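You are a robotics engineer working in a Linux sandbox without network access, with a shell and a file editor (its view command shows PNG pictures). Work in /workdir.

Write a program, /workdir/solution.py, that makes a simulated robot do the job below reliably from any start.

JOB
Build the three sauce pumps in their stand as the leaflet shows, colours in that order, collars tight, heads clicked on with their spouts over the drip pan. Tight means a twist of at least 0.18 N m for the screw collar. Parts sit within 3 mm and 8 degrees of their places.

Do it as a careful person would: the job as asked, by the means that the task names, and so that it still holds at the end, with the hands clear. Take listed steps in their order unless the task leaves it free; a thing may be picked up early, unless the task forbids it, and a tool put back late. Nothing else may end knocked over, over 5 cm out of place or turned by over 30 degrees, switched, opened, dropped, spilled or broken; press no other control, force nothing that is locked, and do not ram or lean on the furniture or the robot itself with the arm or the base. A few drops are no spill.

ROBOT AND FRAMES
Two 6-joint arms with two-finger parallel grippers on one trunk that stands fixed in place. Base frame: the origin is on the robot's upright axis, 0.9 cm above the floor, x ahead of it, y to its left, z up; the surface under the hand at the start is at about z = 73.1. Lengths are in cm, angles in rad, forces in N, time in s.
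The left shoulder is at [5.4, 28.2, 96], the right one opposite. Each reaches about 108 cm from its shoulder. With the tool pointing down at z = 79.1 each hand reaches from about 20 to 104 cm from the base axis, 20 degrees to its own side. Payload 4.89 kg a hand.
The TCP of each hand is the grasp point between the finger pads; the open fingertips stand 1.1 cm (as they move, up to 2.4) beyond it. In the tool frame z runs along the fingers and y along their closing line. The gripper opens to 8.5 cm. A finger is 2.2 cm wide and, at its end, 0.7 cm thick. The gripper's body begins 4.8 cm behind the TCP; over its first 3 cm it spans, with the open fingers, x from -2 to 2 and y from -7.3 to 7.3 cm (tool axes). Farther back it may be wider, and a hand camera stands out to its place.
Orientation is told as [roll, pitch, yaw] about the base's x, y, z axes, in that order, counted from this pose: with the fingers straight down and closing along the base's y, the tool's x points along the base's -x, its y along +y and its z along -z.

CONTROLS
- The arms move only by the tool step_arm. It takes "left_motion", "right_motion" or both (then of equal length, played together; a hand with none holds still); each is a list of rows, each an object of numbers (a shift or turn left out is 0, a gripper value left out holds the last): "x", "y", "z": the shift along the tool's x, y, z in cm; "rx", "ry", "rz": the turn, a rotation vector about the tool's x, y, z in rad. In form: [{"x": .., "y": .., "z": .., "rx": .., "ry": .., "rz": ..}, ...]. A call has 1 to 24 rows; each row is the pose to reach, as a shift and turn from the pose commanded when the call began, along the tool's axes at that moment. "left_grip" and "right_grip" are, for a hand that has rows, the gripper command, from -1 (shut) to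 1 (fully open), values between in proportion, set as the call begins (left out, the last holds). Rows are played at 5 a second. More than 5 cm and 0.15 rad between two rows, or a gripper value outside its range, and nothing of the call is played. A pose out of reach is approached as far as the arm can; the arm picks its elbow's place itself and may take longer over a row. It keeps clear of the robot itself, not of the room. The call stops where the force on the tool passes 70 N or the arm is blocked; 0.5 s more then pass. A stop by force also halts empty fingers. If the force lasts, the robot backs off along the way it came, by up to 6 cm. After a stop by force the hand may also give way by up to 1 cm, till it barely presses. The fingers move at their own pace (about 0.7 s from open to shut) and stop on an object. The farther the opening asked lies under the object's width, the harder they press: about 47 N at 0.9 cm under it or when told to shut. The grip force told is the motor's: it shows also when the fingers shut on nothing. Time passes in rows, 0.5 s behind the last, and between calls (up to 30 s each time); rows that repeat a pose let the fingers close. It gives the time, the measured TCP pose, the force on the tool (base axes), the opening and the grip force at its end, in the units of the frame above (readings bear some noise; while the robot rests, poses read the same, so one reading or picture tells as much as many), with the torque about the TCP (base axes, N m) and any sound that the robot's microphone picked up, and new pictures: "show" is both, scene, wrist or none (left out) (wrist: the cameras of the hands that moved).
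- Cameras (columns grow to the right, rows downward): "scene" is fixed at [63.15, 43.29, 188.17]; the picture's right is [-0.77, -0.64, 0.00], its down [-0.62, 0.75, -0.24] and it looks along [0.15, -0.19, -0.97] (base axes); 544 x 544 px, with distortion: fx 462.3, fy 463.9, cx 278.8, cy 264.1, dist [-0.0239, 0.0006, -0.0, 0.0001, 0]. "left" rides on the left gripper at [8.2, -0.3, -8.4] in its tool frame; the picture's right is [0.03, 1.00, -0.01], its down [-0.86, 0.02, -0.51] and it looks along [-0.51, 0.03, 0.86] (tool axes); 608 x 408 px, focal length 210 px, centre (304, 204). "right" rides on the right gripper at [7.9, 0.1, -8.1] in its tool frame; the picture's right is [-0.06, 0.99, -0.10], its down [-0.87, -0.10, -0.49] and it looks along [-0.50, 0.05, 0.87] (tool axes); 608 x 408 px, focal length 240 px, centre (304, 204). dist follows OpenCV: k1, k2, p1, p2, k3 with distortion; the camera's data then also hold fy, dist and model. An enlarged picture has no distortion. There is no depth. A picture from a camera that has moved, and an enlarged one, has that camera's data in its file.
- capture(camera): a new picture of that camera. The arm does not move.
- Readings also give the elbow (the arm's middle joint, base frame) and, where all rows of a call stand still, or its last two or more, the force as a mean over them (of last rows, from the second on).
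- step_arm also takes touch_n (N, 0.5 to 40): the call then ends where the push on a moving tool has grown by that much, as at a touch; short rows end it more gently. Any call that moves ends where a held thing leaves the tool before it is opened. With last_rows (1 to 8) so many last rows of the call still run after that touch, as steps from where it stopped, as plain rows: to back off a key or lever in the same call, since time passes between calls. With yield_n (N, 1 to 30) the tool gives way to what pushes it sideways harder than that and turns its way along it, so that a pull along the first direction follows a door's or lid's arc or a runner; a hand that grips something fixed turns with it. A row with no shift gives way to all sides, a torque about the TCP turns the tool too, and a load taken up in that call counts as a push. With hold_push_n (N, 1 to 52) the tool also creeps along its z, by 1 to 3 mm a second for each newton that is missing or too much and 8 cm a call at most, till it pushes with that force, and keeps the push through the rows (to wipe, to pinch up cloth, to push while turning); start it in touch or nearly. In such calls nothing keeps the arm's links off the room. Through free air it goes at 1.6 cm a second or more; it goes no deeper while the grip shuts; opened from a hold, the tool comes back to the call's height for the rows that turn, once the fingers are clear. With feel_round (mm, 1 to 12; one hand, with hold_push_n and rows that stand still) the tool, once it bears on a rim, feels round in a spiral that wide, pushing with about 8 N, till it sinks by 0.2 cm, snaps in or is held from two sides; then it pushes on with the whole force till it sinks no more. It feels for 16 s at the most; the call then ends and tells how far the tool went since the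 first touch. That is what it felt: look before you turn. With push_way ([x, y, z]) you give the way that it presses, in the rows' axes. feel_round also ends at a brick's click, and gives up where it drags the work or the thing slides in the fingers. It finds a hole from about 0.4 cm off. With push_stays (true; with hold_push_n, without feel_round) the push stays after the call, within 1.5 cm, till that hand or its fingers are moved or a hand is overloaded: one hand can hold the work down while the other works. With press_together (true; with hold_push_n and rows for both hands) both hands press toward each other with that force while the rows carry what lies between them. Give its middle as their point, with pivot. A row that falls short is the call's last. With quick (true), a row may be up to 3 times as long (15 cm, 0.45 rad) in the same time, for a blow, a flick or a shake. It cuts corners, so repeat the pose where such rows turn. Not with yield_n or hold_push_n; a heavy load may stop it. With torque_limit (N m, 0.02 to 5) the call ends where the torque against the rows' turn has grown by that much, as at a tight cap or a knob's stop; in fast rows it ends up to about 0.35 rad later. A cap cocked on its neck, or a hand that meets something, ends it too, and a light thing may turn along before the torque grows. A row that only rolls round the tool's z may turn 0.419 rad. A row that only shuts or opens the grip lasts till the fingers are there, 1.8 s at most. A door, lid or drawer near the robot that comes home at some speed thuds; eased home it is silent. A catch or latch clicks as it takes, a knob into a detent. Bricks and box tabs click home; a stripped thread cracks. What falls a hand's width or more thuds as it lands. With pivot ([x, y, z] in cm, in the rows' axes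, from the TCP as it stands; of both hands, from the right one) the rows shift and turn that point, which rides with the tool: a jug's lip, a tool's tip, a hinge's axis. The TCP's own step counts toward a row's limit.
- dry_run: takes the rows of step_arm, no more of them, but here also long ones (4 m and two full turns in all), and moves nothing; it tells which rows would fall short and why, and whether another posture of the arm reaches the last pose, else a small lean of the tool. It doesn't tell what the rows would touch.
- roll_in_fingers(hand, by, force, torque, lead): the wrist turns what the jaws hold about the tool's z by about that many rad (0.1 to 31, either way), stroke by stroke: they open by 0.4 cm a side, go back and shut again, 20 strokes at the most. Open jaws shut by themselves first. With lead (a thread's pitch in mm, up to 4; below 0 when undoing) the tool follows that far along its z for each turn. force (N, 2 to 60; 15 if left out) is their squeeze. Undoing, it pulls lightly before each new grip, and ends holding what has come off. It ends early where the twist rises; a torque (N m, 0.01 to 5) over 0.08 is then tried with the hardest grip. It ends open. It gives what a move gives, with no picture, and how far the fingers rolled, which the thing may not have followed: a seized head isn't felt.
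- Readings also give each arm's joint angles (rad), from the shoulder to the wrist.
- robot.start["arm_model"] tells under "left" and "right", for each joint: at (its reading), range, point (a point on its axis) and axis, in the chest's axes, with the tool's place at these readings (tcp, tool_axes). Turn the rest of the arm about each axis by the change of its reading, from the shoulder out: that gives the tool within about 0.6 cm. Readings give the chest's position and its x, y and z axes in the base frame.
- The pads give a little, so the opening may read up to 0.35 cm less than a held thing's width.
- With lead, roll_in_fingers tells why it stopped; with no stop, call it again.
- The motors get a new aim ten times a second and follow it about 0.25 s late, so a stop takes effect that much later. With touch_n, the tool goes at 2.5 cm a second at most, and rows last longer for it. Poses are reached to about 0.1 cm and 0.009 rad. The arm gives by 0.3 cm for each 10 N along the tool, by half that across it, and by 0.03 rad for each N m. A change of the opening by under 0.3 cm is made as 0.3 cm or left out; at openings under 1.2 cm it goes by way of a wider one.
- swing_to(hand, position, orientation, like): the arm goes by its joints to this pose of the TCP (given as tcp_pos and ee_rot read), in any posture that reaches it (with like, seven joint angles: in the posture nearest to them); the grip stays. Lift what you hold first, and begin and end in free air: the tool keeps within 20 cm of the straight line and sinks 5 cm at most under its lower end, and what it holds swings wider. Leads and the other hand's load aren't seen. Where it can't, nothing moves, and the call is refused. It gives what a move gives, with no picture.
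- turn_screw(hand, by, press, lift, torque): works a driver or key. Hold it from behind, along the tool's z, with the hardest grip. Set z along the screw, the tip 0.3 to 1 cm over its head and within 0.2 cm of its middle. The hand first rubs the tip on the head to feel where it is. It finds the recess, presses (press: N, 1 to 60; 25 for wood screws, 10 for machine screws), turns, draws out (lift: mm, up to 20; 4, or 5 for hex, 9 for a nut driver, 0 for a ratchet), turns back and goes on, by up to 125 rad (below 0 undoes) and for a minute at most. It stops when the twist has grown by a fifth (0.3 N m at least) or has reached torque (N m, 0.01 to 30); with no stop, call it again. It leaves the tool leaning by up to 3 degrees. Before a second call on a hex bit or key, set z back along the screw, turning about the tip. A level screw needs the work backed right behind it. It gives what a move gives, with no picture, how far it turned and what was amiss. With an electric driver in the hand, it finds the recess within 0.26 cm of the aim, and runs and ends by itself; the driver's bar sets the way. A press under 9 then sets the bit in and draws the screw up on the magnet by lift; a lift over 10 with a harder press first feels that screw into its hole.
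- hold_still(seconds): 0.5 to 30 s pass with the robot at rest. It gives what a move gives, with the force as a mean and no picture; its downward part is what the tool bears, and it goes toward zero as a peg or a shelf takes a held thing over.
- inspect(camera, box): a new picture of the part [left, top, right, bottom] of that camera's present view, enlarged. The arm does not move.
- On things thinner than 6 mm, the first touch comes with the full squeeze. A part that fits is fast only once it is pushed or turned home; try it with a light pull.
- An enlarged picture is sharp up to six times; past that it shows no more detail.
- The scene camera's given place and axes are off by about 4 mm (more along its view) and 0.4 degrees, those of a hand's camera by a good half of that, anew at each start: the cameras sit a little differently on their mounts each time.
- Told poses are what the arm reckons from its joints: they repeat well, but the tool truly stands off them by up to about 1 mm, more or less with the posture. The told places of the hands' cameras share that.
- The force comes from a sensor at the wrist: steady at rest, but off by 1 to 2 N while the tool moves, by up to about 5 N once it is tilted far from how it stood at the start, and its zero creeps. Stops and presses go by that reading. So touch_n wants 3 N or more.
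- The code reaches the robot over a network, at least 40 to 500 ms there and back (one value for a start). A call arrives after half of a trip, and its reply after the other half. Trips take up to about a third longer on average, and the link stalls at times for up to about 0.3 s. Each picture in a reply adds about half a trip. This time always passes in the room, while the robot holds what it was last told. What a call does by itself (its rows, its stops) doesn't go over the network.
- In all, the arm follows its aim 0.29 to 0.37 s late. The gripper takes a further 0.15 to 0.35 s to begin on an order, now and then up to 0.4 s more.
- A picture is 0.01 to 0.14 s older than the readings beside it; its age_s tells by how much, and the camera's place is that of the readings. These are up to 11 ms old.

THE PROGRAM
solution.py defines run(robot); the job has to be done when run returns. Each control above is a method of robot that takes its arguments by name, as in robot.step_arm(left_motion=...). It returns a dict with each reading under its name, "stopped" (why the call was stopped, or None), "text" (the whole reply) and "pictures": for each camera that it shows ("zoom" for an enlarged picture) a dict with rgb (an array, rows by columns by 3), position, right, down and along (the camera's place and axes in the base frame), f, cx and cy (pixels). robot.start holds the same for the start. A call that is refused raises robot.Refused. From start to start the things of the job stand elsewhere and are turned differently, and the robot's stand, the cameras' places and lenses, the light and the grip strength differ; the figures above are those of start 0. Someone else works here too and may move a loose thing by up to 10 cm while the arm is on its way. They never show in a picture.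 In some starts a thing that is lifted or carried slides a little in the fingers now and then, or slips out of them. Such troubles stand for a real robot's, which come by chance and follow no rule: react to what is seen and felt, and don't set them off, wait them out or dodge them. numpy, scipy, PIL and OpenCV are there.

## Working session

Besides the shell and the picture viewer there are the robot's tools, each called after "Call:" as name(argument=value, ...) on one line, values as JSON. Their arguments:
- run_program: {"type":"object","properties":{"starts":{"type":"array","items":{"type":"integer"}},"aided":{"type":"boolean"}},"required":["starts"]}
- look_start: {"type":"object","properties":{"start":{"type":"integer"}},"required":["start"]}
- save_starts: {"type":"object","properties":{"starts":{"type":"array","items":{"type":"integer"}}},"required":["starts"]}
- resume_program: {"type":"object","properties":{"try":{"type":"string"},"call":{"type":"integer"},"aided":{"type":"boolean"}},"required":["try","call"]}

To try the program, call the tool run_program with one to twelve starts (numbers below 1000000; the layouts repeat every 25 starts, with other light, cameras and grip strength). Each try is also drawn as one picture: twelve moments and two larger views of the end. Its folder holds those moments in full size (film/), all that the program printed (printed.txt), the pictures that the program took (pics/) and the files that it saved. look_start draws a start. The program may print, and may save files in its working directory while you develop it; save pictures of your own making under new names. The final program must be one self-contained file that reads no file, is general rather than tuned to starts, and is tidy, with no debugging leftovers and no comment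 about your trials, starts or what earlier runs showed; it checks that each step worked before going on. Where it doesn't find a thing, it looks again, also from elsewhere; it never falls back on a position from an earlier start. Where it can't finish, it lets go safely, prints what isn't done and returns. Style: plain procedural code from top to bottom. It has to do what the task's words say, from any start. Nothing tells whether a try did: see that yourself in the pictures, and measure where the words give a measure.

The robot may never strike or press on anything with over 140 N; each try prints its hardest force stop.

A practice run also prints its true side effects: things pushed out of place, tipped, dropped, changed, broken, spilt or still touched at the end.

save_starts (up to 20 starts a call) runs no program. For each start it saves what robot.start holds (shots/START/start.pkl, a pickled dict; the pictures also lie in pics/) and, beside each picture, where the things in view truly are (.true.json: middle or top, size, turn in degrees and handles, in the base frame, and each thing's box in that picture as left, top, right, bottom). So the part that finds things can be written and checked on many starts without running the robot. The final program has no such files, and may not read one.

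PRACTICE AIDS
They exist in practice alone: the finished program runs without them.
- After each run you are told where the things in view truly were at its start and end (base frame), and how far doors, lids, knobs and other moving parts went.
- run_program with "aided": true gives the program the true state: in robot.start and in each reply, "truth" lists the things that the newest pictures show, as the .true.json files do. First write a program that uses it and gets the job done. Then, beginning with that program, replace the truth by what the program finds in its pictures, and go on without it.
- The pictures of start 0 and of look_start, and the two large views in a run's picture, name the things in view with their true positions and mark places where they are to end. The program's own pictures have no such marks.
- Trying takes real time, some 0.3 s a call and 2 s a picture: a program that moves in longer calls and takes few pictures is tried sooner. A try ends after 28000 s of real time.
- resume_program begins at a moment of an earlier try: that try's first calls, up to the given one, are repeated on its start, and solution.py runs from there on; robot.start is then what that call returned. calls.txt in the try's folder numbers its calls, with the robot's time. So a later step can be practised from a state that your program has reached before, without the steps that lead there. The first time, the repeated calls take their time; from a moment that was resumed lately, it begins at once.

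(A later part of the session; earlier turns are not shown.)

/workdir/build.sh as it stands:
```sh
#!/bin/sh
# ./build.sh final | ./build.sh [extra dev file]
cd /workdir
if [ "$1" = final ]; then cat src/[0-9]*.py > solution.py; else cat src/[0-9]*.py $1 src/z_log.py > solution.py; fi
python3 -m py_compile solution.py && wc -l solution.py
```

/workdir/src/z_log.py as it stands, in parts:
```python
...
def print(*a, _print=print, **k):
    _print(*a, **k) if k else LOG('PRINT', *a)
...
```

View /workdir/tmp/fin_a.png

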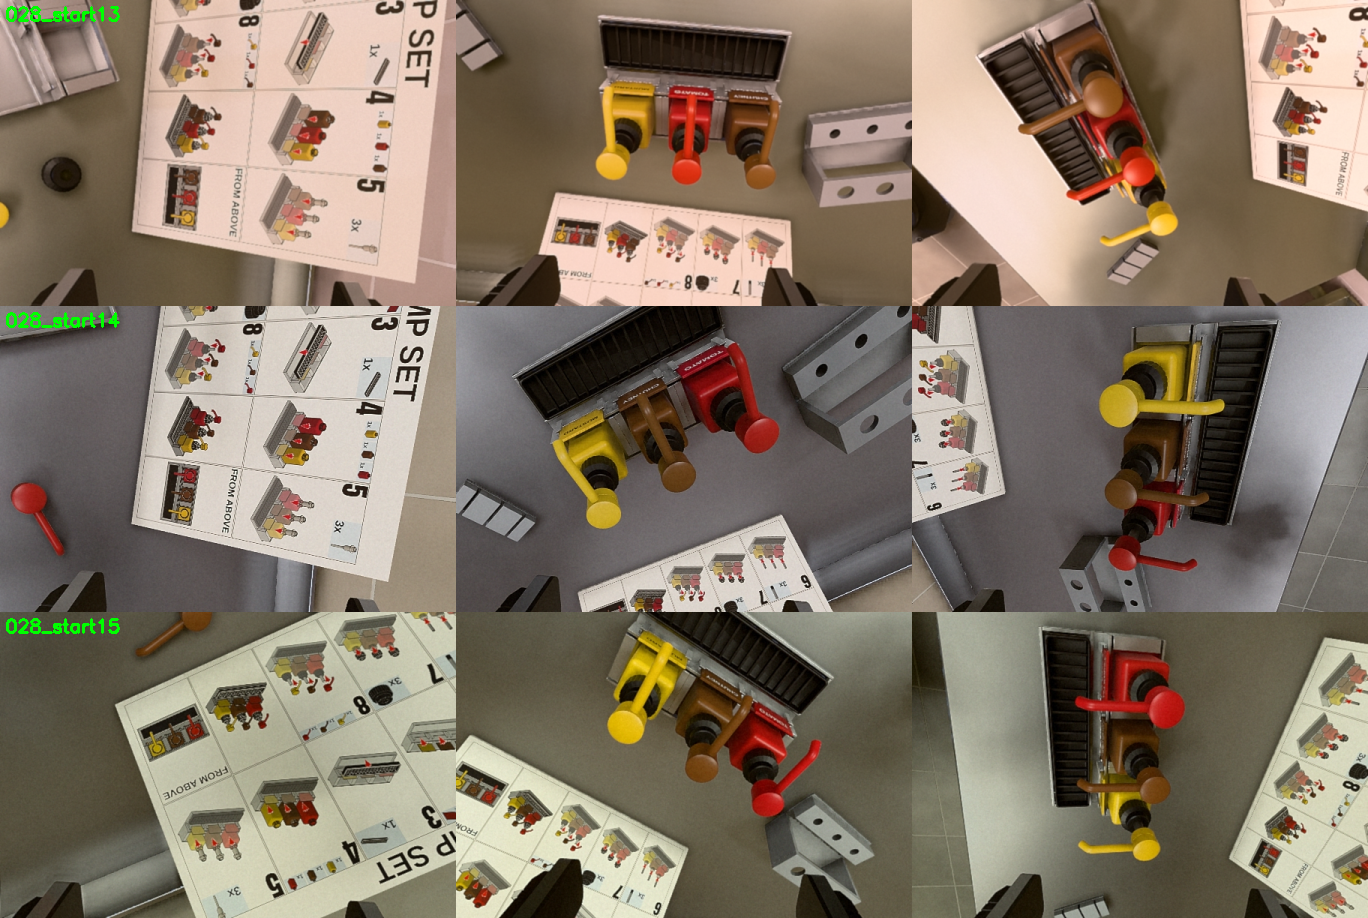

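View /workdir/tmp/fin_b.png

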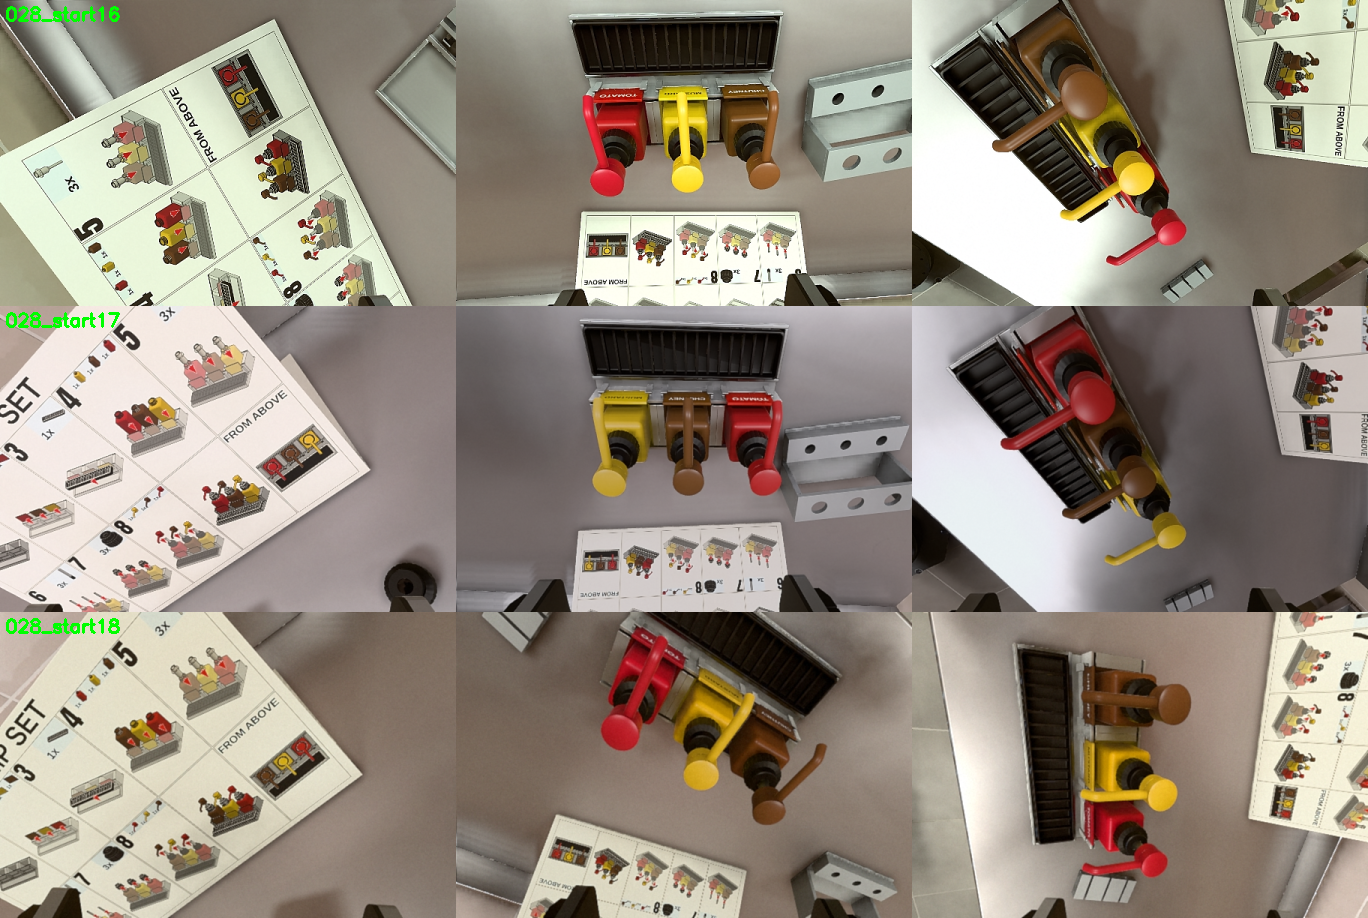

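```bash
cd /workdir; sed -n '360,480p' runs/028_start14/calls.txt | awk '{printf "%s@%s:%s ", $1,$2,substr($4,1,4)} END{print ""}'; for s in 13 15 16 17 18; do grep -c roll_in runs/028_start$s/calls.txt; done;  grep -c roll_in runs/027*/calls.txt; ls runs/028_start14/pics | grep png | awk -F_ '$1>420 && $1<540' | tr '\n' ' '; cat runs/028_start14/pics/635_zoom.json
```

```text
360@1139.6:step 361@1141.7:step 362@1147.8:step 363@1153.1:step 364@1153.5:insp 365@1159.7:step 366@1163.0:step 367@1165.7:step 368@1168.3:step 369@1171.4:step 370@1173.5:step 371@1229.1:roll 372@1231.8:step 373@1234.0:step 374@1241.6:step 375@1246.0:step 376@1246.4:insp 377@1249.5:step 378@1253.3:step 379@1256.1:step 380@1258.2:step 381@1263.4:step 382@1263.8:insp 383@1266.1:step 384@1268.5:step 385@1271.2:step 386@1273.2:step 387@1278.5:step 388@1284.4:step 389@1285.7:step 390@1286.1:insp 391@1289.2:step 392@1293.0:step 393@1295.7:step 394@1297.8:step 395@1303.7:step 396@1305.0:step 397@1305.4:insp 398@1311.6:step 399@1315.2:step 400@1317.8:step 401@1321.2:step 402@1322.8:step 403@1378.3:roll 404@1432.0:roll 405@1456.9:roll 406@1459.5:step 407@1464.4:step 408@1519.7:roll 409@1573.6:roll 410@1598.8:roll 411@1601.4:step 412@1606.3:step 413@1661.6:roll 414@1714.9:roll 415@1740.0:roll 416@1742.7:step 417@1744.8:step 418@1751.7:step 419@1753.2:step 420@1753.6:insp 421@1756.7:step 422@1760.5:step 423@1763.4:step 424@1765.5:step 425@1769.8:step 426@1770.2:insp 427@1776.4:step 428@1779.9:step 429@1782.6:step 430@1785.3:step 431@1788.4:step 432@1790.0:step 433@1845.1:roll 434@1847.8:step 435@1850.0:step 436@1854.0:step 437@1854.4:insp 438@1859.3:step 439@1859.7:insp 440@1865.3:step 441@1865.7:insp 442@1870.9:step 443@1871.2:insp 444@1877.4:step 445@1880.3:step 446@1880.7:insp 447@1891.8:step 448@1892.2:insp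 449@1897.6:step 450@1898.0:insp 451@1904.3:step 452@1907.4:step 453@1907.8:insp 454@1914.9:step 455@1915.3:insp 456@1920.2:step 457@1920.6:insp 458@1926.8:step 459@1929.7:step 460@1930.1:insp 461@1941.2:step 462@1941.6:insp 463@1946.8:step 464@1947.2:insp 465@1953.4:step 466@1956.5:step 467@1956.9:insp 468@1970.0:step 469@1970.4:insp 470@1973.6:step 471@1977.3:step 472@1980.0:step 473@1981.5:step 474@1984.1:step 475@1987.2:step 476@1988.9:step 477@2044.7:roll 478@2047.4:step 479@2049.7:step 480@2053.2:step 
3
3
7
3
3
runs/027_start200/calls.txt:3
runs/027_start203/calls.txt:3
runs/027_start205/calls.txt:3
runs/027_start208/calls.txt:3
runs/027_start210/calls.txt:3
runs/027_start212/calls.txt:5
428_zoom.png 434_zoom.png 442_zoom.png 450_zoom.png 478_zoom.png 484_zoom.png 496_zoom.png 498_zoom.png 500_zoom.png 502_zoom.png 505_zoom.png 507_zoom.png 509_zoom.png 512_zoom.png 514_zoom.png 516_zoom.png 519_zoom.png 521_zoom.png 524_zoom.png 527_zoom.png 529_zoom.png {"position": [75.74, -1.63, 115.2], "right": [-0.9274, 0.0381, -0.3721], "down": [-0.1905, 0.808, 0.5576], "along": [0.3219, 0.5879, -0.7421], "f": 403.4, "cx": 252.0, "cy": 298.0, "age_s": 0.051}
```

```bash
cd /workdir; md5sum solution.py runs/028_start14/solution.py; cp solution.py old/final_v1.py; python3 - <<'EOF'
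import cv2, numpy as np
ims=[]
for n in (434,442,450,519,521,529):
    im=cv2.imread(f'runs/028_start14/pics/{n}_zoom.png'); im=(255*(im/255.)**.6).astype(np.uint8)
    im=cv2.resize(im,(456,306),interpolation=cv2.INTER_AREA); cv2.putText(im,str(n),(5,20),0,.6,(0,255,0),2); ims.append(im)
cv2.imwrite('tmp/a.png',np.vstack([np.hstack(ims[:3]),np.hstack(ims[3:])]))
EOF
grep -h "fingers rolled" runs/025*/log.txt runs/026*/log.txt | cut -c1-330 | awk 'NR%6==0' | head -8; grep -n roll_in runs/028_start16/calls.txt runs/027_start212/calls.txt
```

```text
b6cff1770b2ee22efe7aee2ea7b9af5a  solution.py
b6cff1770b2ee22efe7aee2ea7b9af5a  runs/028_start14/solution.py
383@1212    ~ {'hand': 'left', 'by': 20, 'force': 25, 'lead': 3.8, 'torque': 0.3} [85.41, 10.46, 86.13] F [0.2, 0.0, 0.5] M [-0.02, 0.03, 0.0] w 5.77 fingers rolled: 11.659 | strokes: 6 | stopped: the twist at the wrist rose to the torque asked for
419@1404    ~ {'hand': 'left', 'by': 20, 'force': 25, 'lead': 3.8, 'torque': 0.3} [87.46, 16.41, 86.59] F [0.9, -0.6, 0.8] M [0.08, 0.08, 0.02] w 5.84 fingers rolled: 12.357 | strokes: 7 | stopped: the twist at the wrist rose to the torque asked for
496@1721    ~ {'hand': 'right', 'by': 20, 'force': 25, 'lead': 3.8, 'torque': 0.3} [83.57, -3.68, 86.51] F [0.0, -0.9, 1.6] M [0.11, 0.0, 0.01] w 5.97 fingers rolled: 15.446 | strokes: 8 | stopped: the twist at the wrist rose to the torque asked for
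368@1353    ~ {'hand': 'left', 'by': 20, 'force': 25, 'lead': 3.8, 'torque': 0.3} [87.44, 18.18, 86.1] F [0.4, -0.4, 0.1] M [0.04, 0.05, 0.01] w 6.07 fingers rolled: 14.608 | strokes: 7 | stopped: the twist at the wrist rose to the torque asked for
492@1703    ~ {'hand': 'left', 'by': 20, 'force': 25, 'lead': 3.8, 'torque': 0.3} [81.4, 10.45, 87.51] F [0.1, -0.3, 0.4] M [0.05, 0.05, -0.02] w 5.84 fingers rolled: 13.753 | strokes: 7 | stopped: the twist at the wrist rose to the torque asked for
583@1738    ~ {'hand': 'left', 'by': 20, 'force': 25, 'lead': 3.8, 'torque': 0.3} [83.35, 11.64, 86.42] F [0.0, 0.9, -0.1] M [-0.13, -0.03, 0.01] w 5.93 fingers rolled: 15.481 | strokes: 8 | stopped: the twist at the wrist rose to the torque asked for
runs/028_start16/calls.txt:414:414 1172.6 s roll_in_fingers
runs/028_start16/calls.txt:415:415 1196.9 s roll_in_fingers
runs/028_start16/calls.txt:418:418 1281.8 s roll_in_fingers
runs/028_start16/calls.txt:434:434 1396.6 s roll_in_fingers
runs/028_start16/calls.txt:450:450 1461.2 s roll_in_fingers
runs/028_start16/calls.txt:451:451 1485.8 s roll_in_fingers
runs/028_start16/calls.txt:454:454 1569.6 s roll_in_fingers
runs/027_start212/calls.txt:326:326 998.7 s roll_in_fingers
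runs/027_start212/calls.txt:343:343 1108.4 s roll_in_fingers
runs/027_start212/calls.txt:359:359 1166.5 s roll_in_fingers
runs/027_start212/calls.txt:360:360 1185.8 s roll_in_fingers
runs/027_start212/calls.txt:363:363 1259.3 s roll_in_fingers
```

View /workdir/tmp/a.png

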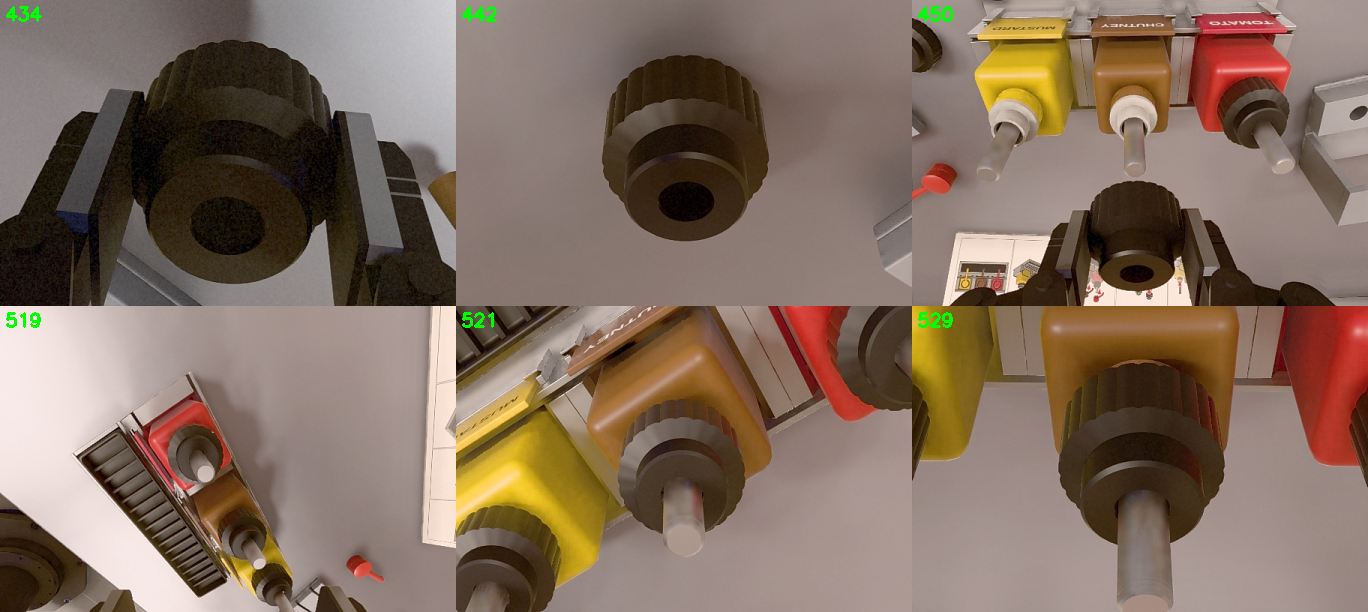

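```bash
cd /workdir; cat > solution.py <<'EOF'
def show(r):
    ex = [l for l in r['text'].split('\n') if not l.startswith(('left_', 'right_', 'chest', 'left joints', 'right joints'))]
    print([round(v,2) for v in r['left_tcp_pos']], 'F', r['left_contact_force'], 'M', r['left_ft_torque'], 'w', r['left_grip_width'], ' | '.join(ex))
def run(robot):
    show(robot.start)
    for k in range(2):
        show(robot.roll_in_fingers(hand='left', by=20, force=25, lead=3.8, torque=0.3))
    show(robot.roll_in_fingers(hand='left', by=-8, force=25, lead=-3.8))
EOF
```

```text
(no output)
```

Call:
resume_program(try="028_start14", call=402)

```text
start 14: the program ran to its end; ended at 1445 s after 3 calls; force stops 0; side effects: none; picture: runs/029_start14/film.png
truly, at the start (base frame, cm): pump stand middle [92.4, 10.0, 76.3], turned 25.0 degrees; pump bottle middle [78.2, 55.0, 79.3], turned 34.0 degrees; pump barrel middle [102.0, 54.5, 74.8], turned -74.0 degrees; pump plunger middle [86.2, 45.0, 78.0], turned -105.0 degrees; name plate middle [89.9, -13.8, 76.5], turned -70.0 degrees; pump bottle middle [80.5, 31.8, 79.3], turned 84.0 degrees; pump barrel middle [95.0, 25.8, 74.8], turned -43.0 degrees; pump plunger middle [87.4, 39.8, 78.0], turned 36.0 degrees; name plate middle [86.7, -15.0, 76.5], turned -70.0 degrees; pump bottle middle [75.9, 39.3, 79.3], turned -5.0 degrees; pump barrel middle [79.3, 20.6, 74.8], turned -150.0 degrees; pump plunger middle [88.6, 34.5, 78.0], turned 160.0 degrees; name plate middle [83.6, -16.6, 76.5], turned -70.0 degrees; drip pan middle [72.6, 8.0, 74.8], turned -102.0 degrees; screw collar middle [72.6, -31.5, 75.3], turned -18.0 degrees; pump head middle [99.2, -14.7, 75.1], turned 29.0 degrees
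truly, at the end (base frame, cm): pump stand middle [79.9, 12.0, 76.3], turned -90.0 degrees; pump bottle middle [83.4, 19.9, 80.1], turned 1.0 degrees; pump barrel middle [83.6, 4.2, 81.5], turned 7.0 degrees; pump plunger middle [83.4, 19.9, 87.3], turned -123.0 degrees; name plate middle [79.8, 19.9, 78.4], turned -90.0 degrees; pump bottle middle [83.5, 12.0, 80.1], turned 93.0 degrees; pump barrel middle [83.4, 12.0, 81.5], turned -32.0 degrees; pump plunger middle [83.4, 12.0, 87.2], turned 10.0 degrees; name plate middle [79.9, 12.1, 78.4], turned -90.0 degrees; pump bottle middle [83.5, 4.2, 80.1], turned 0.0 degrees; pump barrel middle [83.4, 19.9, 81.5], turned 124.0 degrees; pump plunger middle [83.6, 4.2, 87.2], turned 130.0 degrees; name plate middle [80.0, 4.2, 78.4], turned -90.0 degrees; drip pan middle [75.7, 12.0, 75.6], turned -90.0 degrees; screw collar middle [83.4, 19.9, 85.9], turned 82.0 degrees; pump head middle [99.2, -14.7, 75.1], turned 29.0 degrees
[83.43, 11.99, 87.73] F [-1.1, 0.5, -0.2] M [-0.08, -0.13, -0.02] w 4.82 clock: 1322.8
[83.46, 11.97, 87.18] F [-1.2, -0.3, 0.1] M [0.02, -0.15, -0.02] w 6.01 clock: 1377.5 | fingers rolled: 11.222 | strokes: 6 | stopped: the twist at the wrist rose to the torque asked for
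[83.46, 11.98, 87.2] F [-0.8, -0.4, -0.2] M [0.04, -0.09, -0.01] w 6.12 clock: 1391.5 | fingers rolled: 0.105 | strokes: 2 | stopped: the twist at the wrist rose to the torque asked for
[83.41, 12.04, 87.86] F [-0.6, -0.6, 0.0] M [0.07, -0.05, 0.0] w 6.12 clock: 1445.1 | fingers rolled: -7.994 | strokes: 5
```

```bash
cd /workdir; cp old/final_v1.py solution.py; md5sum solution.py; grep -h "fingers rolled" runs/0*/log.txt | grep "'by': 20" | sed 's/.*fingers rolled: //' | sed 's/^[0-9.-]* | //' | sort | uniq -c | sort -rn | head -20
```

```text
b6cff1770b2ee22efe7aee2ea7b9af5a  solution.py
     85 strokes: 6 | stopped: the twist at the wrist rose to the torque asked for
     43 strokes: 7 | stopped: the twist at the wrist rose to the torque asked for
     27 strokes: 8 | stopped: the twist at the wrist rose to the torque asked for
     12 strokes: 2 | stopped: the twist at the wrist rose to the torque asked for
      4 strokes: 3 | stopped: the twist at the wrist rose to the torque asked for
      2 strokes: 8
      2 strokes: 6
      1 strokes: 4 | stopped: the twist at the wrist rose to the torque asked for
```

```bash
cd /workdir; cat > solution.py <<'EOF'
def run(robot):
    r = robot.start
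    ex = [l for l in r['text'].split('\n') if not l.startswith(('left_', 'right_', 'chest', 'left joints', 'right joints'))]
    print([round(v,2) for v in r['left_tcp_pos']], 'F', r['left_contact_force'], 'M', r['left_ft_torque'], 'w', r['left_grip_width'], ' | '.join(ex))
EOF
```

```text
(no output)
```

Call:
resume_program(try="028_start14", call=403)

```text
start 14: the program ran to its end; ended at 1379 s after 0 calls; force stops 0; side effects: none; picture: runs/030_start14/film.png
truly, at the start (base frame, cm): pump stand middle [92.4, 10.0, 76.3], turned 25.0 degrees; pump bottle middle [78.2, 55.0, 79.3], turned 34.0 degrees; pump barrel middle [102.0, 54.5, 74.8], turned -74.0 degrees; pump plunger middle [86.2, 45.0, 78.0], turned -105.0 degrees; name plate middle [89.9, -13.8, 76.5], turned -70.0 degrees; pump bottle middle [80.5, 31.8, 79.3], turned 84.0 degrees; pump barrel middle [95.0, 25.8, 74.8], turned -43.0 degrees; pump plunger middle [87.4, 39.8, 78.0], turned 36.0 degrees; name plate middle [86.7, -15.0, 76.5], turned -70.0 degrees; pump bottle middle [75.9, 39.3, 79.3], turned -5.0 degrees; pump barrel middle [79.3, 20.6, 74.8], turned -150.0 degrees; pump plunger middle [88.6, 34.5, 78.0], turned 160.0 degrees; name plate middle [83.6, -16.6, 76.5], turned -70.0 degrees; drip pan middle [72.6, 8.0, 74.8], turned -102.0 degrees; screw collar middle [72.6, -31.5, 75.3], turned -18.0 degrees; pump head middle [99.2, -14.7, 75.1], turned 29.0 degrees
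truly, at the end (base frame, cm): pump stand middle [79.9, 12.0, 76.3], turned -90.0 degrees; pump bottle middle [83.4, 19.9, 80.1], turned 1.0 degrees; pump barrel middle [83.6, 4.2, 81.5], turned 7.0 degrees; pump plunger middle [83.4, 19.9, 87.3], turned -123.0 degrees; name plate middle [79.8, 19.9, 78.4], turned -90.0 degrees; pump bottle middle [83.5, 12.1, 80.1], turned 91.0 degrees; pump plunger middle [83.5, 12.1, 87.2], turned 6.0 degrees; name plate middle [79.9, 12.1, 78.4], turned -90.0 degrees; pump bottle middle [83.5, 4.2, 80.1], turned 0.0 degrees; pump plunger middle [83.6, 4.2, 87.2], turned 130.0 degrees; name plate middle [80.0, 4.2, 78.4], turned -90.0 degrees; drip pan middle [75.7, 12.0, 75.6], turned -90.0 degrees; screw collar middle [83.4, 19.9, 85.9], turned 82.0 degrees; pump head middle [99.2, -14.7, 75.1], turned 29.0 degrees; screw collar middle [82.3, -7.5, 75.3], turned -156.0 degrees; pump head middle [70.8, -13.2, 75.1], turned 23.0 degrees
[83.49, 12.02, 87.13] F [-0.6, -0.2, 0.7] M [0.02, -0.06, -0.01] w 6.01 clock: 1378.3 | fingers rolled: 11.222 | strokes: 6 | stopped: the twist at the wrist rose to the torque asked for
```

```bash
cd /workdir; cp old/final_v1.py solution.py; md5sum solution.py; for f in runs/025*/log.txt runs/026*/log.txt runs/023*/log.txt; do grep -B1 "'by': 20" $f | sed -e 's/.*pushed 8 *\([0-9.-]*\).*/h\1/' -e 's/.*fingers rolled: \([0-9.]*\).*/r\1/' | grep -v '^--' | cut -c1-8| tr '\n' ' '; echo; done
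```

```text
b6cff1770b2ee22efe7aee2ea7b9af5a  solution.py
h0.69 r10.699 h0.66 r10.35 h0.58 r10.716 
h0.71 r11.135 h0.70 r10.961 h0.66 r11.659 
h0.76 r11.31 h0.75 r11.222 h0.73 r11.397 
h0.81 r12.584 h0.81 r12.758 h0.75 r12.357 
h0.70 r11.03 h0.69 r11.362 h0.73 r11.03 
h0.98 r15.394 h0.99 r15.219 h1.11 r15.446 
h0.99 r3.037 r r15.289 h0.96 r15.01 r0.384 h0.88 r14.608 
h0.81 r11.24 h0.76 r11.24 h0.77 r11.502 
h0.89 r13.875 h0.83 r13.614 h0.95 r13.753 

h0.77 r11.257 h0.71 r11.292 h0.75 r11.135 
h0.72 r11.048 h0.70 r11.013 
h0.95 r15.481 h0.94 r14.573 h1.02 r15.307 

h0.94 r14.085 h0.93 r14.521 h0.96 r14.347 
h1.04 r15.289 h1.05 r15.359 h1.12 r15.464 
h0.88 r13.718 h0.84 r13.614 h0.86 r13.736 
h0.86 r11.135 h0.77 r11.31 h0.76 r11.31 
h0.72 r11.135 h0.68 r10.838 h0.76 r11.1 
h0.76 r11.275 h0.72 r11.275 h0.79 r11.973 
h1.05 r14.259 h1.01 r14.067 h0.97 r14.696 
```

```bash
cd /workdir
./build.sh
```

```text
2263 solution.py
```

Call:
run_program(starts=[14,16,212], aided=true)

```text
start 14: the program ran to its end; ended at 1726 s after 516 calls; force stops 0; side effects: none; picture: runs/031_start14/film.png
truly, at the start (base frame, cm): pump stand middle [92.4, 10.0, 76.3], turned 25.0 degrees; pump bottle middle [78.2, 55.0, 79.3], turned 34.0 degrees; pump barrel middle [102.0, 54.5, 74.8], turned -74.0 degrees; pump plunger middle [86.2, 45.0, 78.0], turned -105.0 degrees; name plate middle [89.9, -13.8, 76.5], turned -70.0 degrees; pump bottle middle [80.5, 31.8, 79.3], turned 84.0 degrees; pump barrel middle [95.0, 25.8, 74.8], turned -43.0 degrees; pump plunger middle [87.4, 39.8, 78.0], turned 36.0 degrees; name plate middle [86.7, -15.0, 76.5], turned -70.0 degrees; pump bottle middle [75.9, 39.3, 79.3], turned -5.0 degrees; pump barrel middle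 [79.3, 20.6, 74.8], turned -150.0 degrees; pump plunger middle [88.6, 34.5, 78.0], turned 160.0 degrees; name plate middle [83.6, -16.6, 76.5], turned -70.0 degrees; drip pan middle [72.6, 8.0, 74.8], turned -102.0 degrees; screw collar middle [72.6, -31.5, 75.3], turned -18.0 degrees; pump head middle [99.2, -14.7, 75.1], turned 29.0 degrees
truly, at the end (base frame, cm): pump stand middle [77.9, 10.1, 76.3], turned -90.0 degrees; pump bottle middle [81.5, 17.9, 80.1], turned 0.0 degrees; pump plunger middle [81.4, 17.9, 87.2], turned -118.0 degrees; name plate middle [77.8, 18.0, 78.4], turned -90.0 degrees; pump bottle middle [81.5, 10.1, 80.1], turned 90.0 degrees; pump plunger middle [81.5, 10.1, 87.2], turned 6.0 degrees; name plate middle [77.9, 10.1, 78.4], turned -90.0 degrees; pump bottle middle [81.6, 2.2, 80.1], turned -90.0 degrees; pump plunger middle [81.5, 2.2, 87.2], turned 131.0 degrees; name plate middle [77.9, 2.2, 78.4], turned -90.0 degrees; drip pan middle [73.6, 9.9, 75.6], turned -89.0 degrees; screw collar middle [81.5, 17.9, 85.9], turned 78.0 degrees; pump head middle [78.4, 17.9, 91.0], turned -89.0 degrees; screw collar middle [81.6, 2.2, 85.9], turned -126.0 degrees; pump head middle [78.5, 10.1, 91.1], turned -91.0 degrees; screw collar middle [81.5, 10.1, 85.9], turned 80.0 degrees

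start 16: the program ran to its end; ended at 1681 s after 523 calls; force stops 0; side effects: none; picture: runs/031_start16/film.png
truly, at the start (base frame, cm): pump stand middle [89.7, 26.8, 76.4], turned 106.0 degrees; pump bottle middle [63.8, 30.7, 79.4], turned 175.0 degrees; pump barrel middle [102.4, 62.9, 74.9], turned 106.0 degrees; pump plunger middle [84.4, 58.3, 78.2], turned 175.0 degrees; name plate middle [84.3, -15.0, 76.6], turned -85.0 degrees; pump bottle middle [83.4, 68.2, 79.4], turned 68.0 degrees; pump barrel middle [80.1, 51.1, 74.9], turned -6.0 degrees; pump plunger middle [85.2, 53.0, 78.2], turned -13.0 degrees; name plate middle [80.8, -15.3, 76.6], turned -85.0 degrees; pump bottle middle [73.4, 56.8, 79.4], turned -14.0 degrees; pump barrel middle [99.5, 51.9, 74.9], turned -150.0 degrees; pump plunger middle [86.0, 47.6, 78.2], turned 156.0 degrees; name plate middle [87.7, -14.7, 76.6], turned -85.0 degrees; drip pan middle [68.7, 12.2, 74.9], turned 116.0 degrees; screw collar middle [68.2, -21.2, 75.5], turned -98.0 degrees; pump head middle [80.5, -6.5, 75.3], turned 64.0 degrees
truly, at the end (base frame, cm): pump stand middle [84.1, 26.1, 76.4], turned -90.0 degrees; pump bottle middle [87.6, 34.1, 80.2], turned -179.0 degrees; pump plunger middle [87.7, 18.2, 87.4], turned -18.0 degrees; name plate middle [84.0, 34.0, 78.6], turned -90.0 degrees; pump bottle middle [87.7, 26.1, 80.2], turned 1.0 degrees; pump plunger middle [87.7, 26.1, 87.4], turned 146.0 degrees; name plate middle [84.0, 26.1, 78.6], turned -89.0 degrees; pump bottle middle [87.6, 18.2, 80.2], turned -1.0 degrees; name plate middle [84.0, 18.2, 78.6], turned -90.0 degrees; drip pan middle [79.6, 26.0, 75.7], turned 90.0 degrees; screw collar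 middle [87.6, 34.1, 86.1], turned 141.0 degrees; pump head middle [84.6, 34.1, 91.3], turned -90.0 degrees; screw collar middle [87.7, 26.1, 86.1], turned 33.0 degrees; pump head middle [84.6, 26.0, 91.3], turned -89.0 degrees; screw collar middle [87.6, 18.2, 86.1], turned -144.0 degrees; pump head middle [84.6, 18.1, 91.2], turned -88.0 degrees

start 212: the program ran to its end; ended at 1481 s after 467 calls; force stops 0; side effects: none; picture: runs/031_start212/film.png
truly, at the start (base frame, cm): pump stand middle [83.8, 16.4, 76.8], turned -111.0 degrees; pump bottle middle [78.0, 35.6, 79.8], turned 5.0 degrees; pump barrel middle [81.3, 46.3, 75.3], turned -178.0 degrees; pump plunger middle [91.4, 57.1, 78.5], turned 92.0 degrees; name plate middle [76.7, -12.9, 77.0], turned -112.0 degrees; pump bottle middle [72.7, 51.0, 79.8], turned -105.0 degrees; pump barrel middle [61.5, 50.9, 75.3], turned 151.0 degrees; pump plunger middle [89.2, 52.2, 78.5], turned 6.0 degrees; name plate middle [80.2, -13.4, 77.0], turned -113.0 degrees; pump bottle middle [87.7, 35.9, 79.8], turned -19.0 degrees; pump barrel middle [96.9, 28.8, 75.3], turned 35.0 degrees; pump plunger middle [87.0, 47.2, 78.5], turned -44.0 degrees; name plate middle [83.1, -15.5, 77.0], turned -112.0 degrees; drip pan middle [67.9, 22.8, 75.3], turned -88.0 degrees; screw collar middle [68.8, -2.7, 75.9], turned -159.0 degrees; pump head middle [103.9, -18.6, 75.7], turned 5.0 degrees
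truly, at the end (base frame, cm): pump stand middle [81.9, 16.0, 76.8], turned -90.0 degrees; pump bottle middle [85.5, 23.9, 80.6], turned 0.0 degrees; pump plunger middle [85.5, 8.1, 87.8], turned 111.0 degrees; name plate middle [81.9, 23.9, 79.0], turned -90.0 degrees; pump bottle middle [85.5, 16.0, 80.6], turned -90.0 degrees; pump plunger middle [85.5, 16.0, 87.8], turned 21.0 degrees; name plate middle [81.9, 16.0, 79.0], turned -90.0 degrees; pump bottle middle [85.5, 8.1, 80.6], turned -1.0 degrees; pump plunger middle [85.6, 23.8, 87.8], turned -28.0 degrees; name plate middle [81.9, 8.2, 79.0], turned -90.0 degrees; drip pan middle [77.6, 16.0, 76.1], turned -90.0 degrees; screw collar middle [85.5, 16.0, 86.4], turned 80.0 degrees; pump head middle [82.6, 23.8, 91.6], turned -90.0 degrees; screw collar middle [85.5, 8.1, 86.4], turned 136.0 degrees; pump head middle [82.5, 16.0, 91.6], turned -90.0 degrees; screw collar middle [85.5, 23.9, 86.4], turned 106.0 degrees
```

```bash
cd /workdir; cp old/final_v1.py solution.py; for s in 14 16 212; do echo == $s; grep -E "CAL|PRINT" runs/031_start$s/log.txt | cut -c1-90; awk '/checkpoint collar/{f=1} /checkpoint head/{f=0} f' runs/031_start$s/log.txt | grep -E "held|pushed|rolled|lowered|seat|grasped" | sed -e "s/'hand': //; s/'force': 25, //; s/the twist at the wrist rose to the//" | cut -c1-210; done
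```

```text
== 14
39@91 CAL right head table 73.84 scale 0.9966 [0. 0. 0.] [1.07 4.18 2.22]
49@122 CAL left bottle table 73.84 scale 0.9813 [-0.01  0.   -0.  ] [-2.82  2.06 -0.88]
111@351 CAL right stand table 73.86 scale 0.9863 [0.01 0.01 0.01] [ 1.37 -1.75 -4.53]
121@381 CAL left stand table 73.84 scale 0.9814 [-0.   -0.01 -0.  ] [-0.74 -0.21  0.38]
367@1181 PRINT the collar is not where it was seen; trying again
516@1725 PRINT The three pumps are built.
351@1078   grasped w 4.03/4.08
355@1089   held collar 0.71 d [-0.01 -0.1  -0.04] 1.2deg [81.3  17.79 93.88] t1 y43
357@1099   lowered collar 1.17
358@1102   pushed 8  0.77 F7 clicks 0
359@1104   pushed 8  0.76 F7 clicks 0
362@1165    ~ {'left', 'by': 20, 'lead': 3.8, 'torque': 0.3} [81.58, 17.91, 86.97] F [0.0, -0.4, 0.5] M [0.05, 0.01, -0.02] w 6.05 fingers rolled: 10.961 | strokes: 6 | stopped:  torque asked for
389@1253   grasped w 4.03/4.08
392@1260   held collar 0.77 d [ 0.05  0.   -0.19] 0.7deg [ 76.04 -22.02  76.53] t1 y120
403@1293   grasped w 4.07/4.08
406@1301   held collar 0.64 d [-0.   -0.01 -0.04] 0.2deg [81.59  9.99 94.03] t0 y150
408@1311   lowered collar 1.18
409@1314   pushed 8  0.79 F8 clicks 0
410@1316   pushed 8  0.79 F8 clicks 0
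413@1376    ~ {'left', 'by': 20, 'lead': 3.8, 'torque': 0.3} [81.5, 10.06, 86.87] F [0.1, -0.1, 0.0] M [0.02, 0.04, -0.01] w 6.05 fingers rolled: 11.432 | strokes: 6 | stopped:  torque asked for
421@1402   grasped w 4.10/4.08
424@1408   held collar 0.79 d [ 0.01  0.   -0.15] 0.2deg [81.41  2.15 94.16] t0 y-30
426@1418   lowered collar 1.26
427@1421   pushed 8  0.87 F8 clicks 0
428@1424   pushed 8  0.87 F7 clicks 0
431@1483    ~ {'right', 'by': 20, 'lead': 3.8, 'torque': 0.3} [81.71, 2.26, 86.99] F [0.2, -0.6, 0.0] M [0.1, 0.04, 0.0] w 6.12 fingers rolled: 11.31 | strokes: 6 | stopped:  torque asked for
437@1497   seat collar 0.54 d [0.07 0.07 0.18] 0.2deg [81.58  2.27 84.53] t0 y-30
437@1497   seat collar 0.71 d [-0.09  0.19  0.15] 0.2deg [81.51 10.15 84.49] t0 y150
437@1497   seat collar 0.57 d [-0.1   0.16  0.1 ] 0.0deg [81.47 17.99 84.45] t0 y44
== 16
39@73 CAL right head table 73.98 scale 0.9987 [-0.  0.  0.] [1.31 0.66 3.16]
49@102 CAL left bottle table 74.00 scale 0.9838 [ 0.    0.01 -0.  ] [-3.71 -0.73  1.42]
83@239 CAL right stand table 73.94 scale 0.9870 [0.01 0.   0.  ] [ 0.13 -0.93 -0.33]
93@269 CAL left stand table 73.98 scale 0.9876 [-0.02  0.01 -0.  ] [-0.12  3.27  6.6 ]
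101@288 PRINT the plate slipped out of the fingers; trying again
371@1103 PRINT the collar is not where it was seen; trying again
523@1681 PRINT The three pumps are built.
357@993   grasped w 4.08/4.11
361@1003   held collar 0.80 d [ 0.02  0.06 -0.08] 0.3deg [87.54 34.15 94.21] t0 y30
363@1012   lowered collar 0.99
364@1015   pushed 8  0.99 F7 clicks 0
367@1094    ~ {'left', 'by': 20, 'lead': 3.8, 'torque': 0.3} [87.54, 33.99, 87.15] F [1.0, 0.4, 0.1] M [-0.08, 0.16, -0.01] w 6.08 fingers rolled: 15.324 | strokes: 8 | stopped:  torque asked for
393@1165   grasped w 4.16/4.11
396@1172   held collar 0.78 d [ 0.02  0.02 -0.07] 0.1deg [87.6  26.2  94.29] t1 y4
398@1181   lowered collar 1.06
399@1183   pushed 8  1.04 F9 clicks 0
402@1215    ~ {'left', 'by': 20, 'lead': 3.8, 'torque': 0.3} [87.6, 26.05, 87.73] F [0.5, 0.1, -0.4] M [-0.01, 0.09, 0.01] w 6.12 fingers rolled: 2.932 | strokes: 4 | stopped:  torque asked for
403@1239    ~ {'left', 'by': -8, 'lead': -3.8} [87.56, 26.03, 88.6] F [1.0, 0.4, 0.0] M [-0.07, 0.16, 0.0] w 4.04 fingers rolled: -5.585 | strokes: 3 | stopped: it has come off its thread and is still held
406@1324    ~ {'left', 'by': 20, 'lead': 3.8, 'torque': 0.3} [87.61, 26.01, 87.38] F [0.0, 0.5, -0.2] M [-0.08, 0.04, 0.01] w 6.12 fingers rolled: 14.434 | strokes: 9 | stopped:  torque asked for
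413@1340   grasped w 4.04/4.11
416@1347   held collar 0.75 d [-0.02  0.   -0.05] 0.3deg [87.75 18.28 94.27] t1 y29
418@1355   lowered collar 1.06
419@1358   pushed 8  1.04 F7 clicks 0
422@1428    ~ {'left', 'by': 20, 'lead': 3.8, 'torque': 0.3} [87.59, 18.13, 86.98] F [0.6, 0.2, 0.1] M [-0.04, 0.1, 0.0] w 6.04 fingers rolled: 14.416 | strokes: 7 | stopped:  torque asked for
428@1442   seat collar 0.68 d [-0.06 -0.07 -0.09] 0.1deg [87.64 26.06 84.46] t0 y4
428@1442   seat collar 0.67 d [-0.12 -0.12 -0.11] 0.3deg [87.59 18.14 84.45] t0 y29
428@1442   seat collar 0.63 d [-0.03  0.02 -0.05] 0.2deg [87.66 34.04 84.5 ] t0 y30
== 212
39@80 CAL right head table 74.38 scale 0.9908 [0. 0. 0.] [-2.08  3.79 -1.32]
49@110 CAL left bottle table 74.36 scale 0.9806 [0. 0. 0.] [ 0.49  6.51 -0.68]
84@249 CAL right stand table 74.33 scale 0.9792 [0. 0. 0.] [ 1.62  0.4  -1.38]
94@279 CAL left stand table 74.44 scale 0.9801 [ 0.01 -0.   -0.  ] [ 1.55 -1.29  6.6 ]
467@1481 PRINT The three pumps are built.
324@898   grasped w 4.00/4.08
328@907   held collar 0.75 d [ 0.01  0.02 -0.01] 0.2deg [85.56 23.86 94.68] t0 y15
330@916   lowered collar 0.96
331@918   pushed 8  0.96 F9 clicks 0
334@991    ~ {'left', 'by': 20, 'lead': 3.8, 'torque': 0.3} [85.51, 23.88, 87.32] F [-1.2, -1.0, 0.0] M [0.16, -0.19, 0.02] w 6.0 fingers rolled: 14.032 | strokes: 7 | stopped:  torque asked for
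341@1008   grasped w 4.05/4.08
344@1014   held collar 0.75 d [ 0.01 -0.03 -0.01] 0.4deg [85.58 16.02 94.58] t1 y15
346@1024   lowered collar 0.97
347@1026   pushed 8  0.97 F8 clicks 0
350@1098    ~ {'left', 'by': 20, 'lead': 3.8, 'torque': 0.3} [85.52, 16.03, 87.3] F [-0.7, -1.0, -0.2] M [0.15, -0.12, 0.03] w 6.0 fingers rolled: 14.294 | strokes: 7 | stopped:  torque asked for
357@1115   grasped w 4.11/4.08
360@1122   held collar 0.65 d [-0.01 -0.01  0.02] 0.5deg [85.55  8.2  94.54] t0 y29
362@1131   lowered collar 1.42
363@1133   pushed 8  0.95 F9 clicks 0
364@1136   pushed 8  0.95 F7 clicks 0
367@1207    ~ {'left', 'by': 20, 'lead': 3.8, 'torque': 0.3} [85.5, 8.14, 87.41] F [-0.8, -0.3, -0.3] M [0.05, -0.15, 0.02] w 6.12 fingers rolled: 14.469 | strokes: 7 | stopped:  torque asked for
373@1222   seat collar 0.63 d [-0.08 -0.1  -0.01] 0.3deg [85.48  8.11 84.91] t0 y29
373@1222   seat collar 0.55 d [-0.05  0.02 -0.02] 0.3deg [85.56 23.87 84.9 ] t0 y15
373@1222   seat collar 0.62 d [-0.09 -0.1  -0.04] 0.1deg [85.52 15.95 84.89] t0 y15
```

```bash
cd /workdir; grep -H -A2 "strokes: [68]$" runs/0*/log.txt | cut -c1-260 | head -20; cat > solution.py <<'EOF'
def run(robot):
    r = robot.start
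    print(r['stopped'])
    print(r['text'])
EOF
```

```text
runs/014_start1/log.txt:428@1356    ~ {'hand': 'left', 'by': 20, 'force': 25, 'torque': 0.3, 'lead': 3.8} [87.37, 18.12, 85.91] F [-0.6, -0.6, -0.4] M [0.09, -0.08, -0.02] w 6.08 fingers rolled: 15.01 | strokes: 6
runs/014_start1/log.txt-429@1379    ~ {'hand': 'left', 'by': 20, 'force': 25, 'torque': 0.3, 'lead': 3.8} [87.37, 18.13, 85.93] F [0.3, 0.0, -0.6] M [-0.02, 0.05, -0.01] w 6.08 fingers rolled: 0.314 | strokes: 2 | stopped: the twist at the wrist rose to the to
runs/014_start1/log.txt-435@1391   seat collar 0.64 d [-0.1  -0.03 -0.02] 0.0deg [87.28 18.13 83.45] t0 y45
--
runs/017_start76/log.txt:780@2665    ~ {'hand': 'left', 'by': 20, 'force': 25, 'torque': 0.3, 'lead': 3.8} [87.31, 18.14, 86.02] F [-1.1, -1.0, 0.9] M [0.13, -0.14, 0.01] w 5.89 fingers rolled: 15.027 | strokes: 8
runs/017_start76/log.txt-781@2689    ~ {'hand': 'left', 'by': 20, 'force': 25, 'torque': 0.3, 'lead': 3.8} [87.28, 18.12, 86.05] F [-0.6, -0.4, 1.1] M [0.05, -0.07, -0.02] w 5.89 fingers rolled: 0.017 | strokes: 2 | stopped: the twist at the wrist rose to the 
runs/017_start76/log.txt-787@2703   seat collar 0.54 d [ 0.01 -0.07  0.02] 0.1deg [87.52 33.67 83.41] t0 y75
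--
runs/022_start126/log.txt:372@1353    ~ {'hand': 'left', 'by': 20, 'force': 25, 'lead': 3.8, 'torque': 0.3} [87.45, 18.25, 86.0] F [0.1, -0.6, 0.5] M [0.09, 0.05, -0.03] w 6.04 fingers rolled: 15.202 | strokes: 8
runs/022_start126/log.txt-373@1377    ~ {'hand': 'left', 'by': 20, 'force': 25, 'lead': 3.8, 'torque': 0.3} [87.46, 18.26, 86.04] F [0.4, -0.9, 0.4] M [0.14, 0.09, -0.02] w 5.87 fingers rolled: 0.227 | strokes: 2 | stopped: the twist at the wrist rose to the t
runs/022_start126/log.txt-379@1391   seat collar 0.61 d [-0.06 -0.01  0.05] 0.2deg [87.46 18.29 83.55] t0 y16
--
runs/025_start176/log.txt:350@1216    ~ {'hand': 'left', 'by': 20, 'force': 25, 'lead': 3.8, 'torque': 0.3} [87.46, 25.98, 86.1] F [0.3, -0.5, 1.0] M [0.05, 0.05, 0.0] w 5.93 fingers rolled: 15.01 | strokes: 6
runs/025_start176/log.txt-351@1240    ~ {'hand': 'left', 'by': 20, 'force': 25, 'lead': 3.8, 'torque': 0.3} [87.47, 25.95, 86.1] F [0.4, -0.1, 0.6] M [-0.03, 0.05, 0.0] w 6.05 fingers rolled: 0.384 | strokes: 2 | stopped: the twist at the wrist rose to the tor
runs/025_start176/log.txt-353@1244 PLAN collar 1s [ 89.05 -19.27  73.24] t0 y-0 left w4.0 take [ 88.01 -18.67  75.51] t135 y150 leave [86.31 17.89 85.87] t135 y-165 
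```

Call:
resume_program(try="028_start14", call=404)

```text
start 14: the program ran to its end; ended at 1432 s after 0 calls; force stops 0; side effects: none; picture: runs/032_start14/film.png
truly, at the start (base frame, cm): pump stand middle [92.4, 10.0, 76.3], turned 25.0 degrees; pump bottle middle [78.2, 55.0, 79.3], turned 34.0 degrees; pump barrel middle [102.0, 54.5, 74.8], turned -74.0 degrees; pump plunger middle [86.2, 45.0, 78.0], turned -105.0 degrees; name plate middle [89.9, -13.8, 76.5], turned -70.0 degrees; pump bottle middle [80.5, 31.8, 79.3], turned 84.0 degrees; pump barrel middle [95.0, 25.8, 74.8], turned -43.0 degrees; pump plunger middle [87.4, 39.8, 78.0], turned 36.0 degrees; name plate middle [86.7, -15.0, 76.5], turned -70.0 degrees; pump bottle middle [75.9, 39.3, 79.3], turned -5.0 degrees; pump barrel middle [79.3, 20.6, 74.8], turned -150.0 degrees; pump plunger middle [88.6, 34.5, 78.0], turned 160.0 degrees; name plate middle [83.6, -16.6, 76.5], turned -70.0 degrees; drip pan middle [72.6, 8.0, 74.8], turned -102.0 degrees; screw collar middle [72.6, -31.5, 75.3], turned -18.0 degrees; pump head middle [99.2, -14.7, 75.1], turned 29.0 degrees
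truly, at the end (base frame, cm): pump stand middle [79.9, 12.0, 76.3], turned -90.0 degrees; pump bottle middle [83.4, 19.9, 80.1], turned 1.0 degrees; pump barrel middle [83.6, 4.2, 81.5], turned 7.0 degrees; pump plunger middle [83.4, 19.9, 87.3], turned -123.0 degrees; name plate middle [79.8, 19.9, 78.4], turned -90.0 degrees; pump bottle middle [83.5, 12.0, 80.1], turned 93.0 degrees; pump plunger middle [83.5, 12.0, 87.2], turned 8.0 degrees; name plate middle [79.9, 12.1, 78.4], turned -90.0 degrees; pump bottle middle [83.5, 4.2, 80.1], turned 0.0 degrees; pump plunger middle [83.6, 4.2, 87.2], turned 130.0 degrees; name plate middle [80.0, 4.2, 78.4], turned -90.0 degrees; drip pan middle [75.7, 12.0, 75.6], turned -90.0 degrees; screw collar middle [83.4, 19.9, 85.9], turned 82.0 degrees; pump head middle [99.2, -14.7, 75.1], turned 29.0 degrees; screw collar middle [82.3, -7.5, 75.3], turned -156.0 degrees; pump head middle [70.8, -13.2, 75.1], turned 23.0 degrees
None
clock: 1432.0
left_tcp_pos: [83.38, 12.01, 87.77]
left_ee_rot: [0.004, -0.011, 0.435]
left_contact_force: [0.0, 0.1, 0.6]
left_mean force: [-0.02, -0.05, 0.31]
left_ft_torque: [-0.04, 0.04, -0.02]
left_grip_width: 6.12
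left_finger_force: 0.0
left_joint angles: [0.211, 0.92, 0.0, 0.904, 1.831, 1.58, 0.646]
left_elbow: [38.91, 34.3, 121.69]
right_tcp_pos: [48.03, -50.0, 109.93]
right_ee_rot: [-0.002, -0.002, 0.003]
right_contact_force: [0.1, -0.6, -0.3]
right_mean force: [0.12, -0.66, -0.25]
right_ft_torque: [0.08, 0.03, -0.01]
right_grip_width: 5.0
right_finger_force: 0.1
right_joint angles: [-0.506, -0.201, 0.0, 1.861, 1.663, 1.573, -0.51]
right_elbow: [-1.01, -37.3, 137.7]
chest position: [0.01, 0.02, 96.01]
chest axes: [[1.0, 0.0, 0.0], [0.0, 1.0, 0.0], [0.0, 0.0, 1.0]]
fingers rolled: -7.994
strokes: 5
```

```bash
cd /workdir; cp old/final_v1.py solution.py
```

```text
(no output)
```

```bash
cd /workdir; cat > solution.py <<'EOF'
def run(robot):
    r = robot.start
    print(r['stopped'], r['clock'], r['left_tcp_pos'], r['left_ee_rot'], r['left_contact_force'], r['left_grip_width'])
    r = robot.roll_in_fingers(hand='left', by=20, force=25, lead=3.8, torque=0.3)
    print(r['stopped'], r['clock'], r['left_tcp_pos'], r['text'].partition('fingers rolled')[2])
EOF
```

```text
(no output)
```

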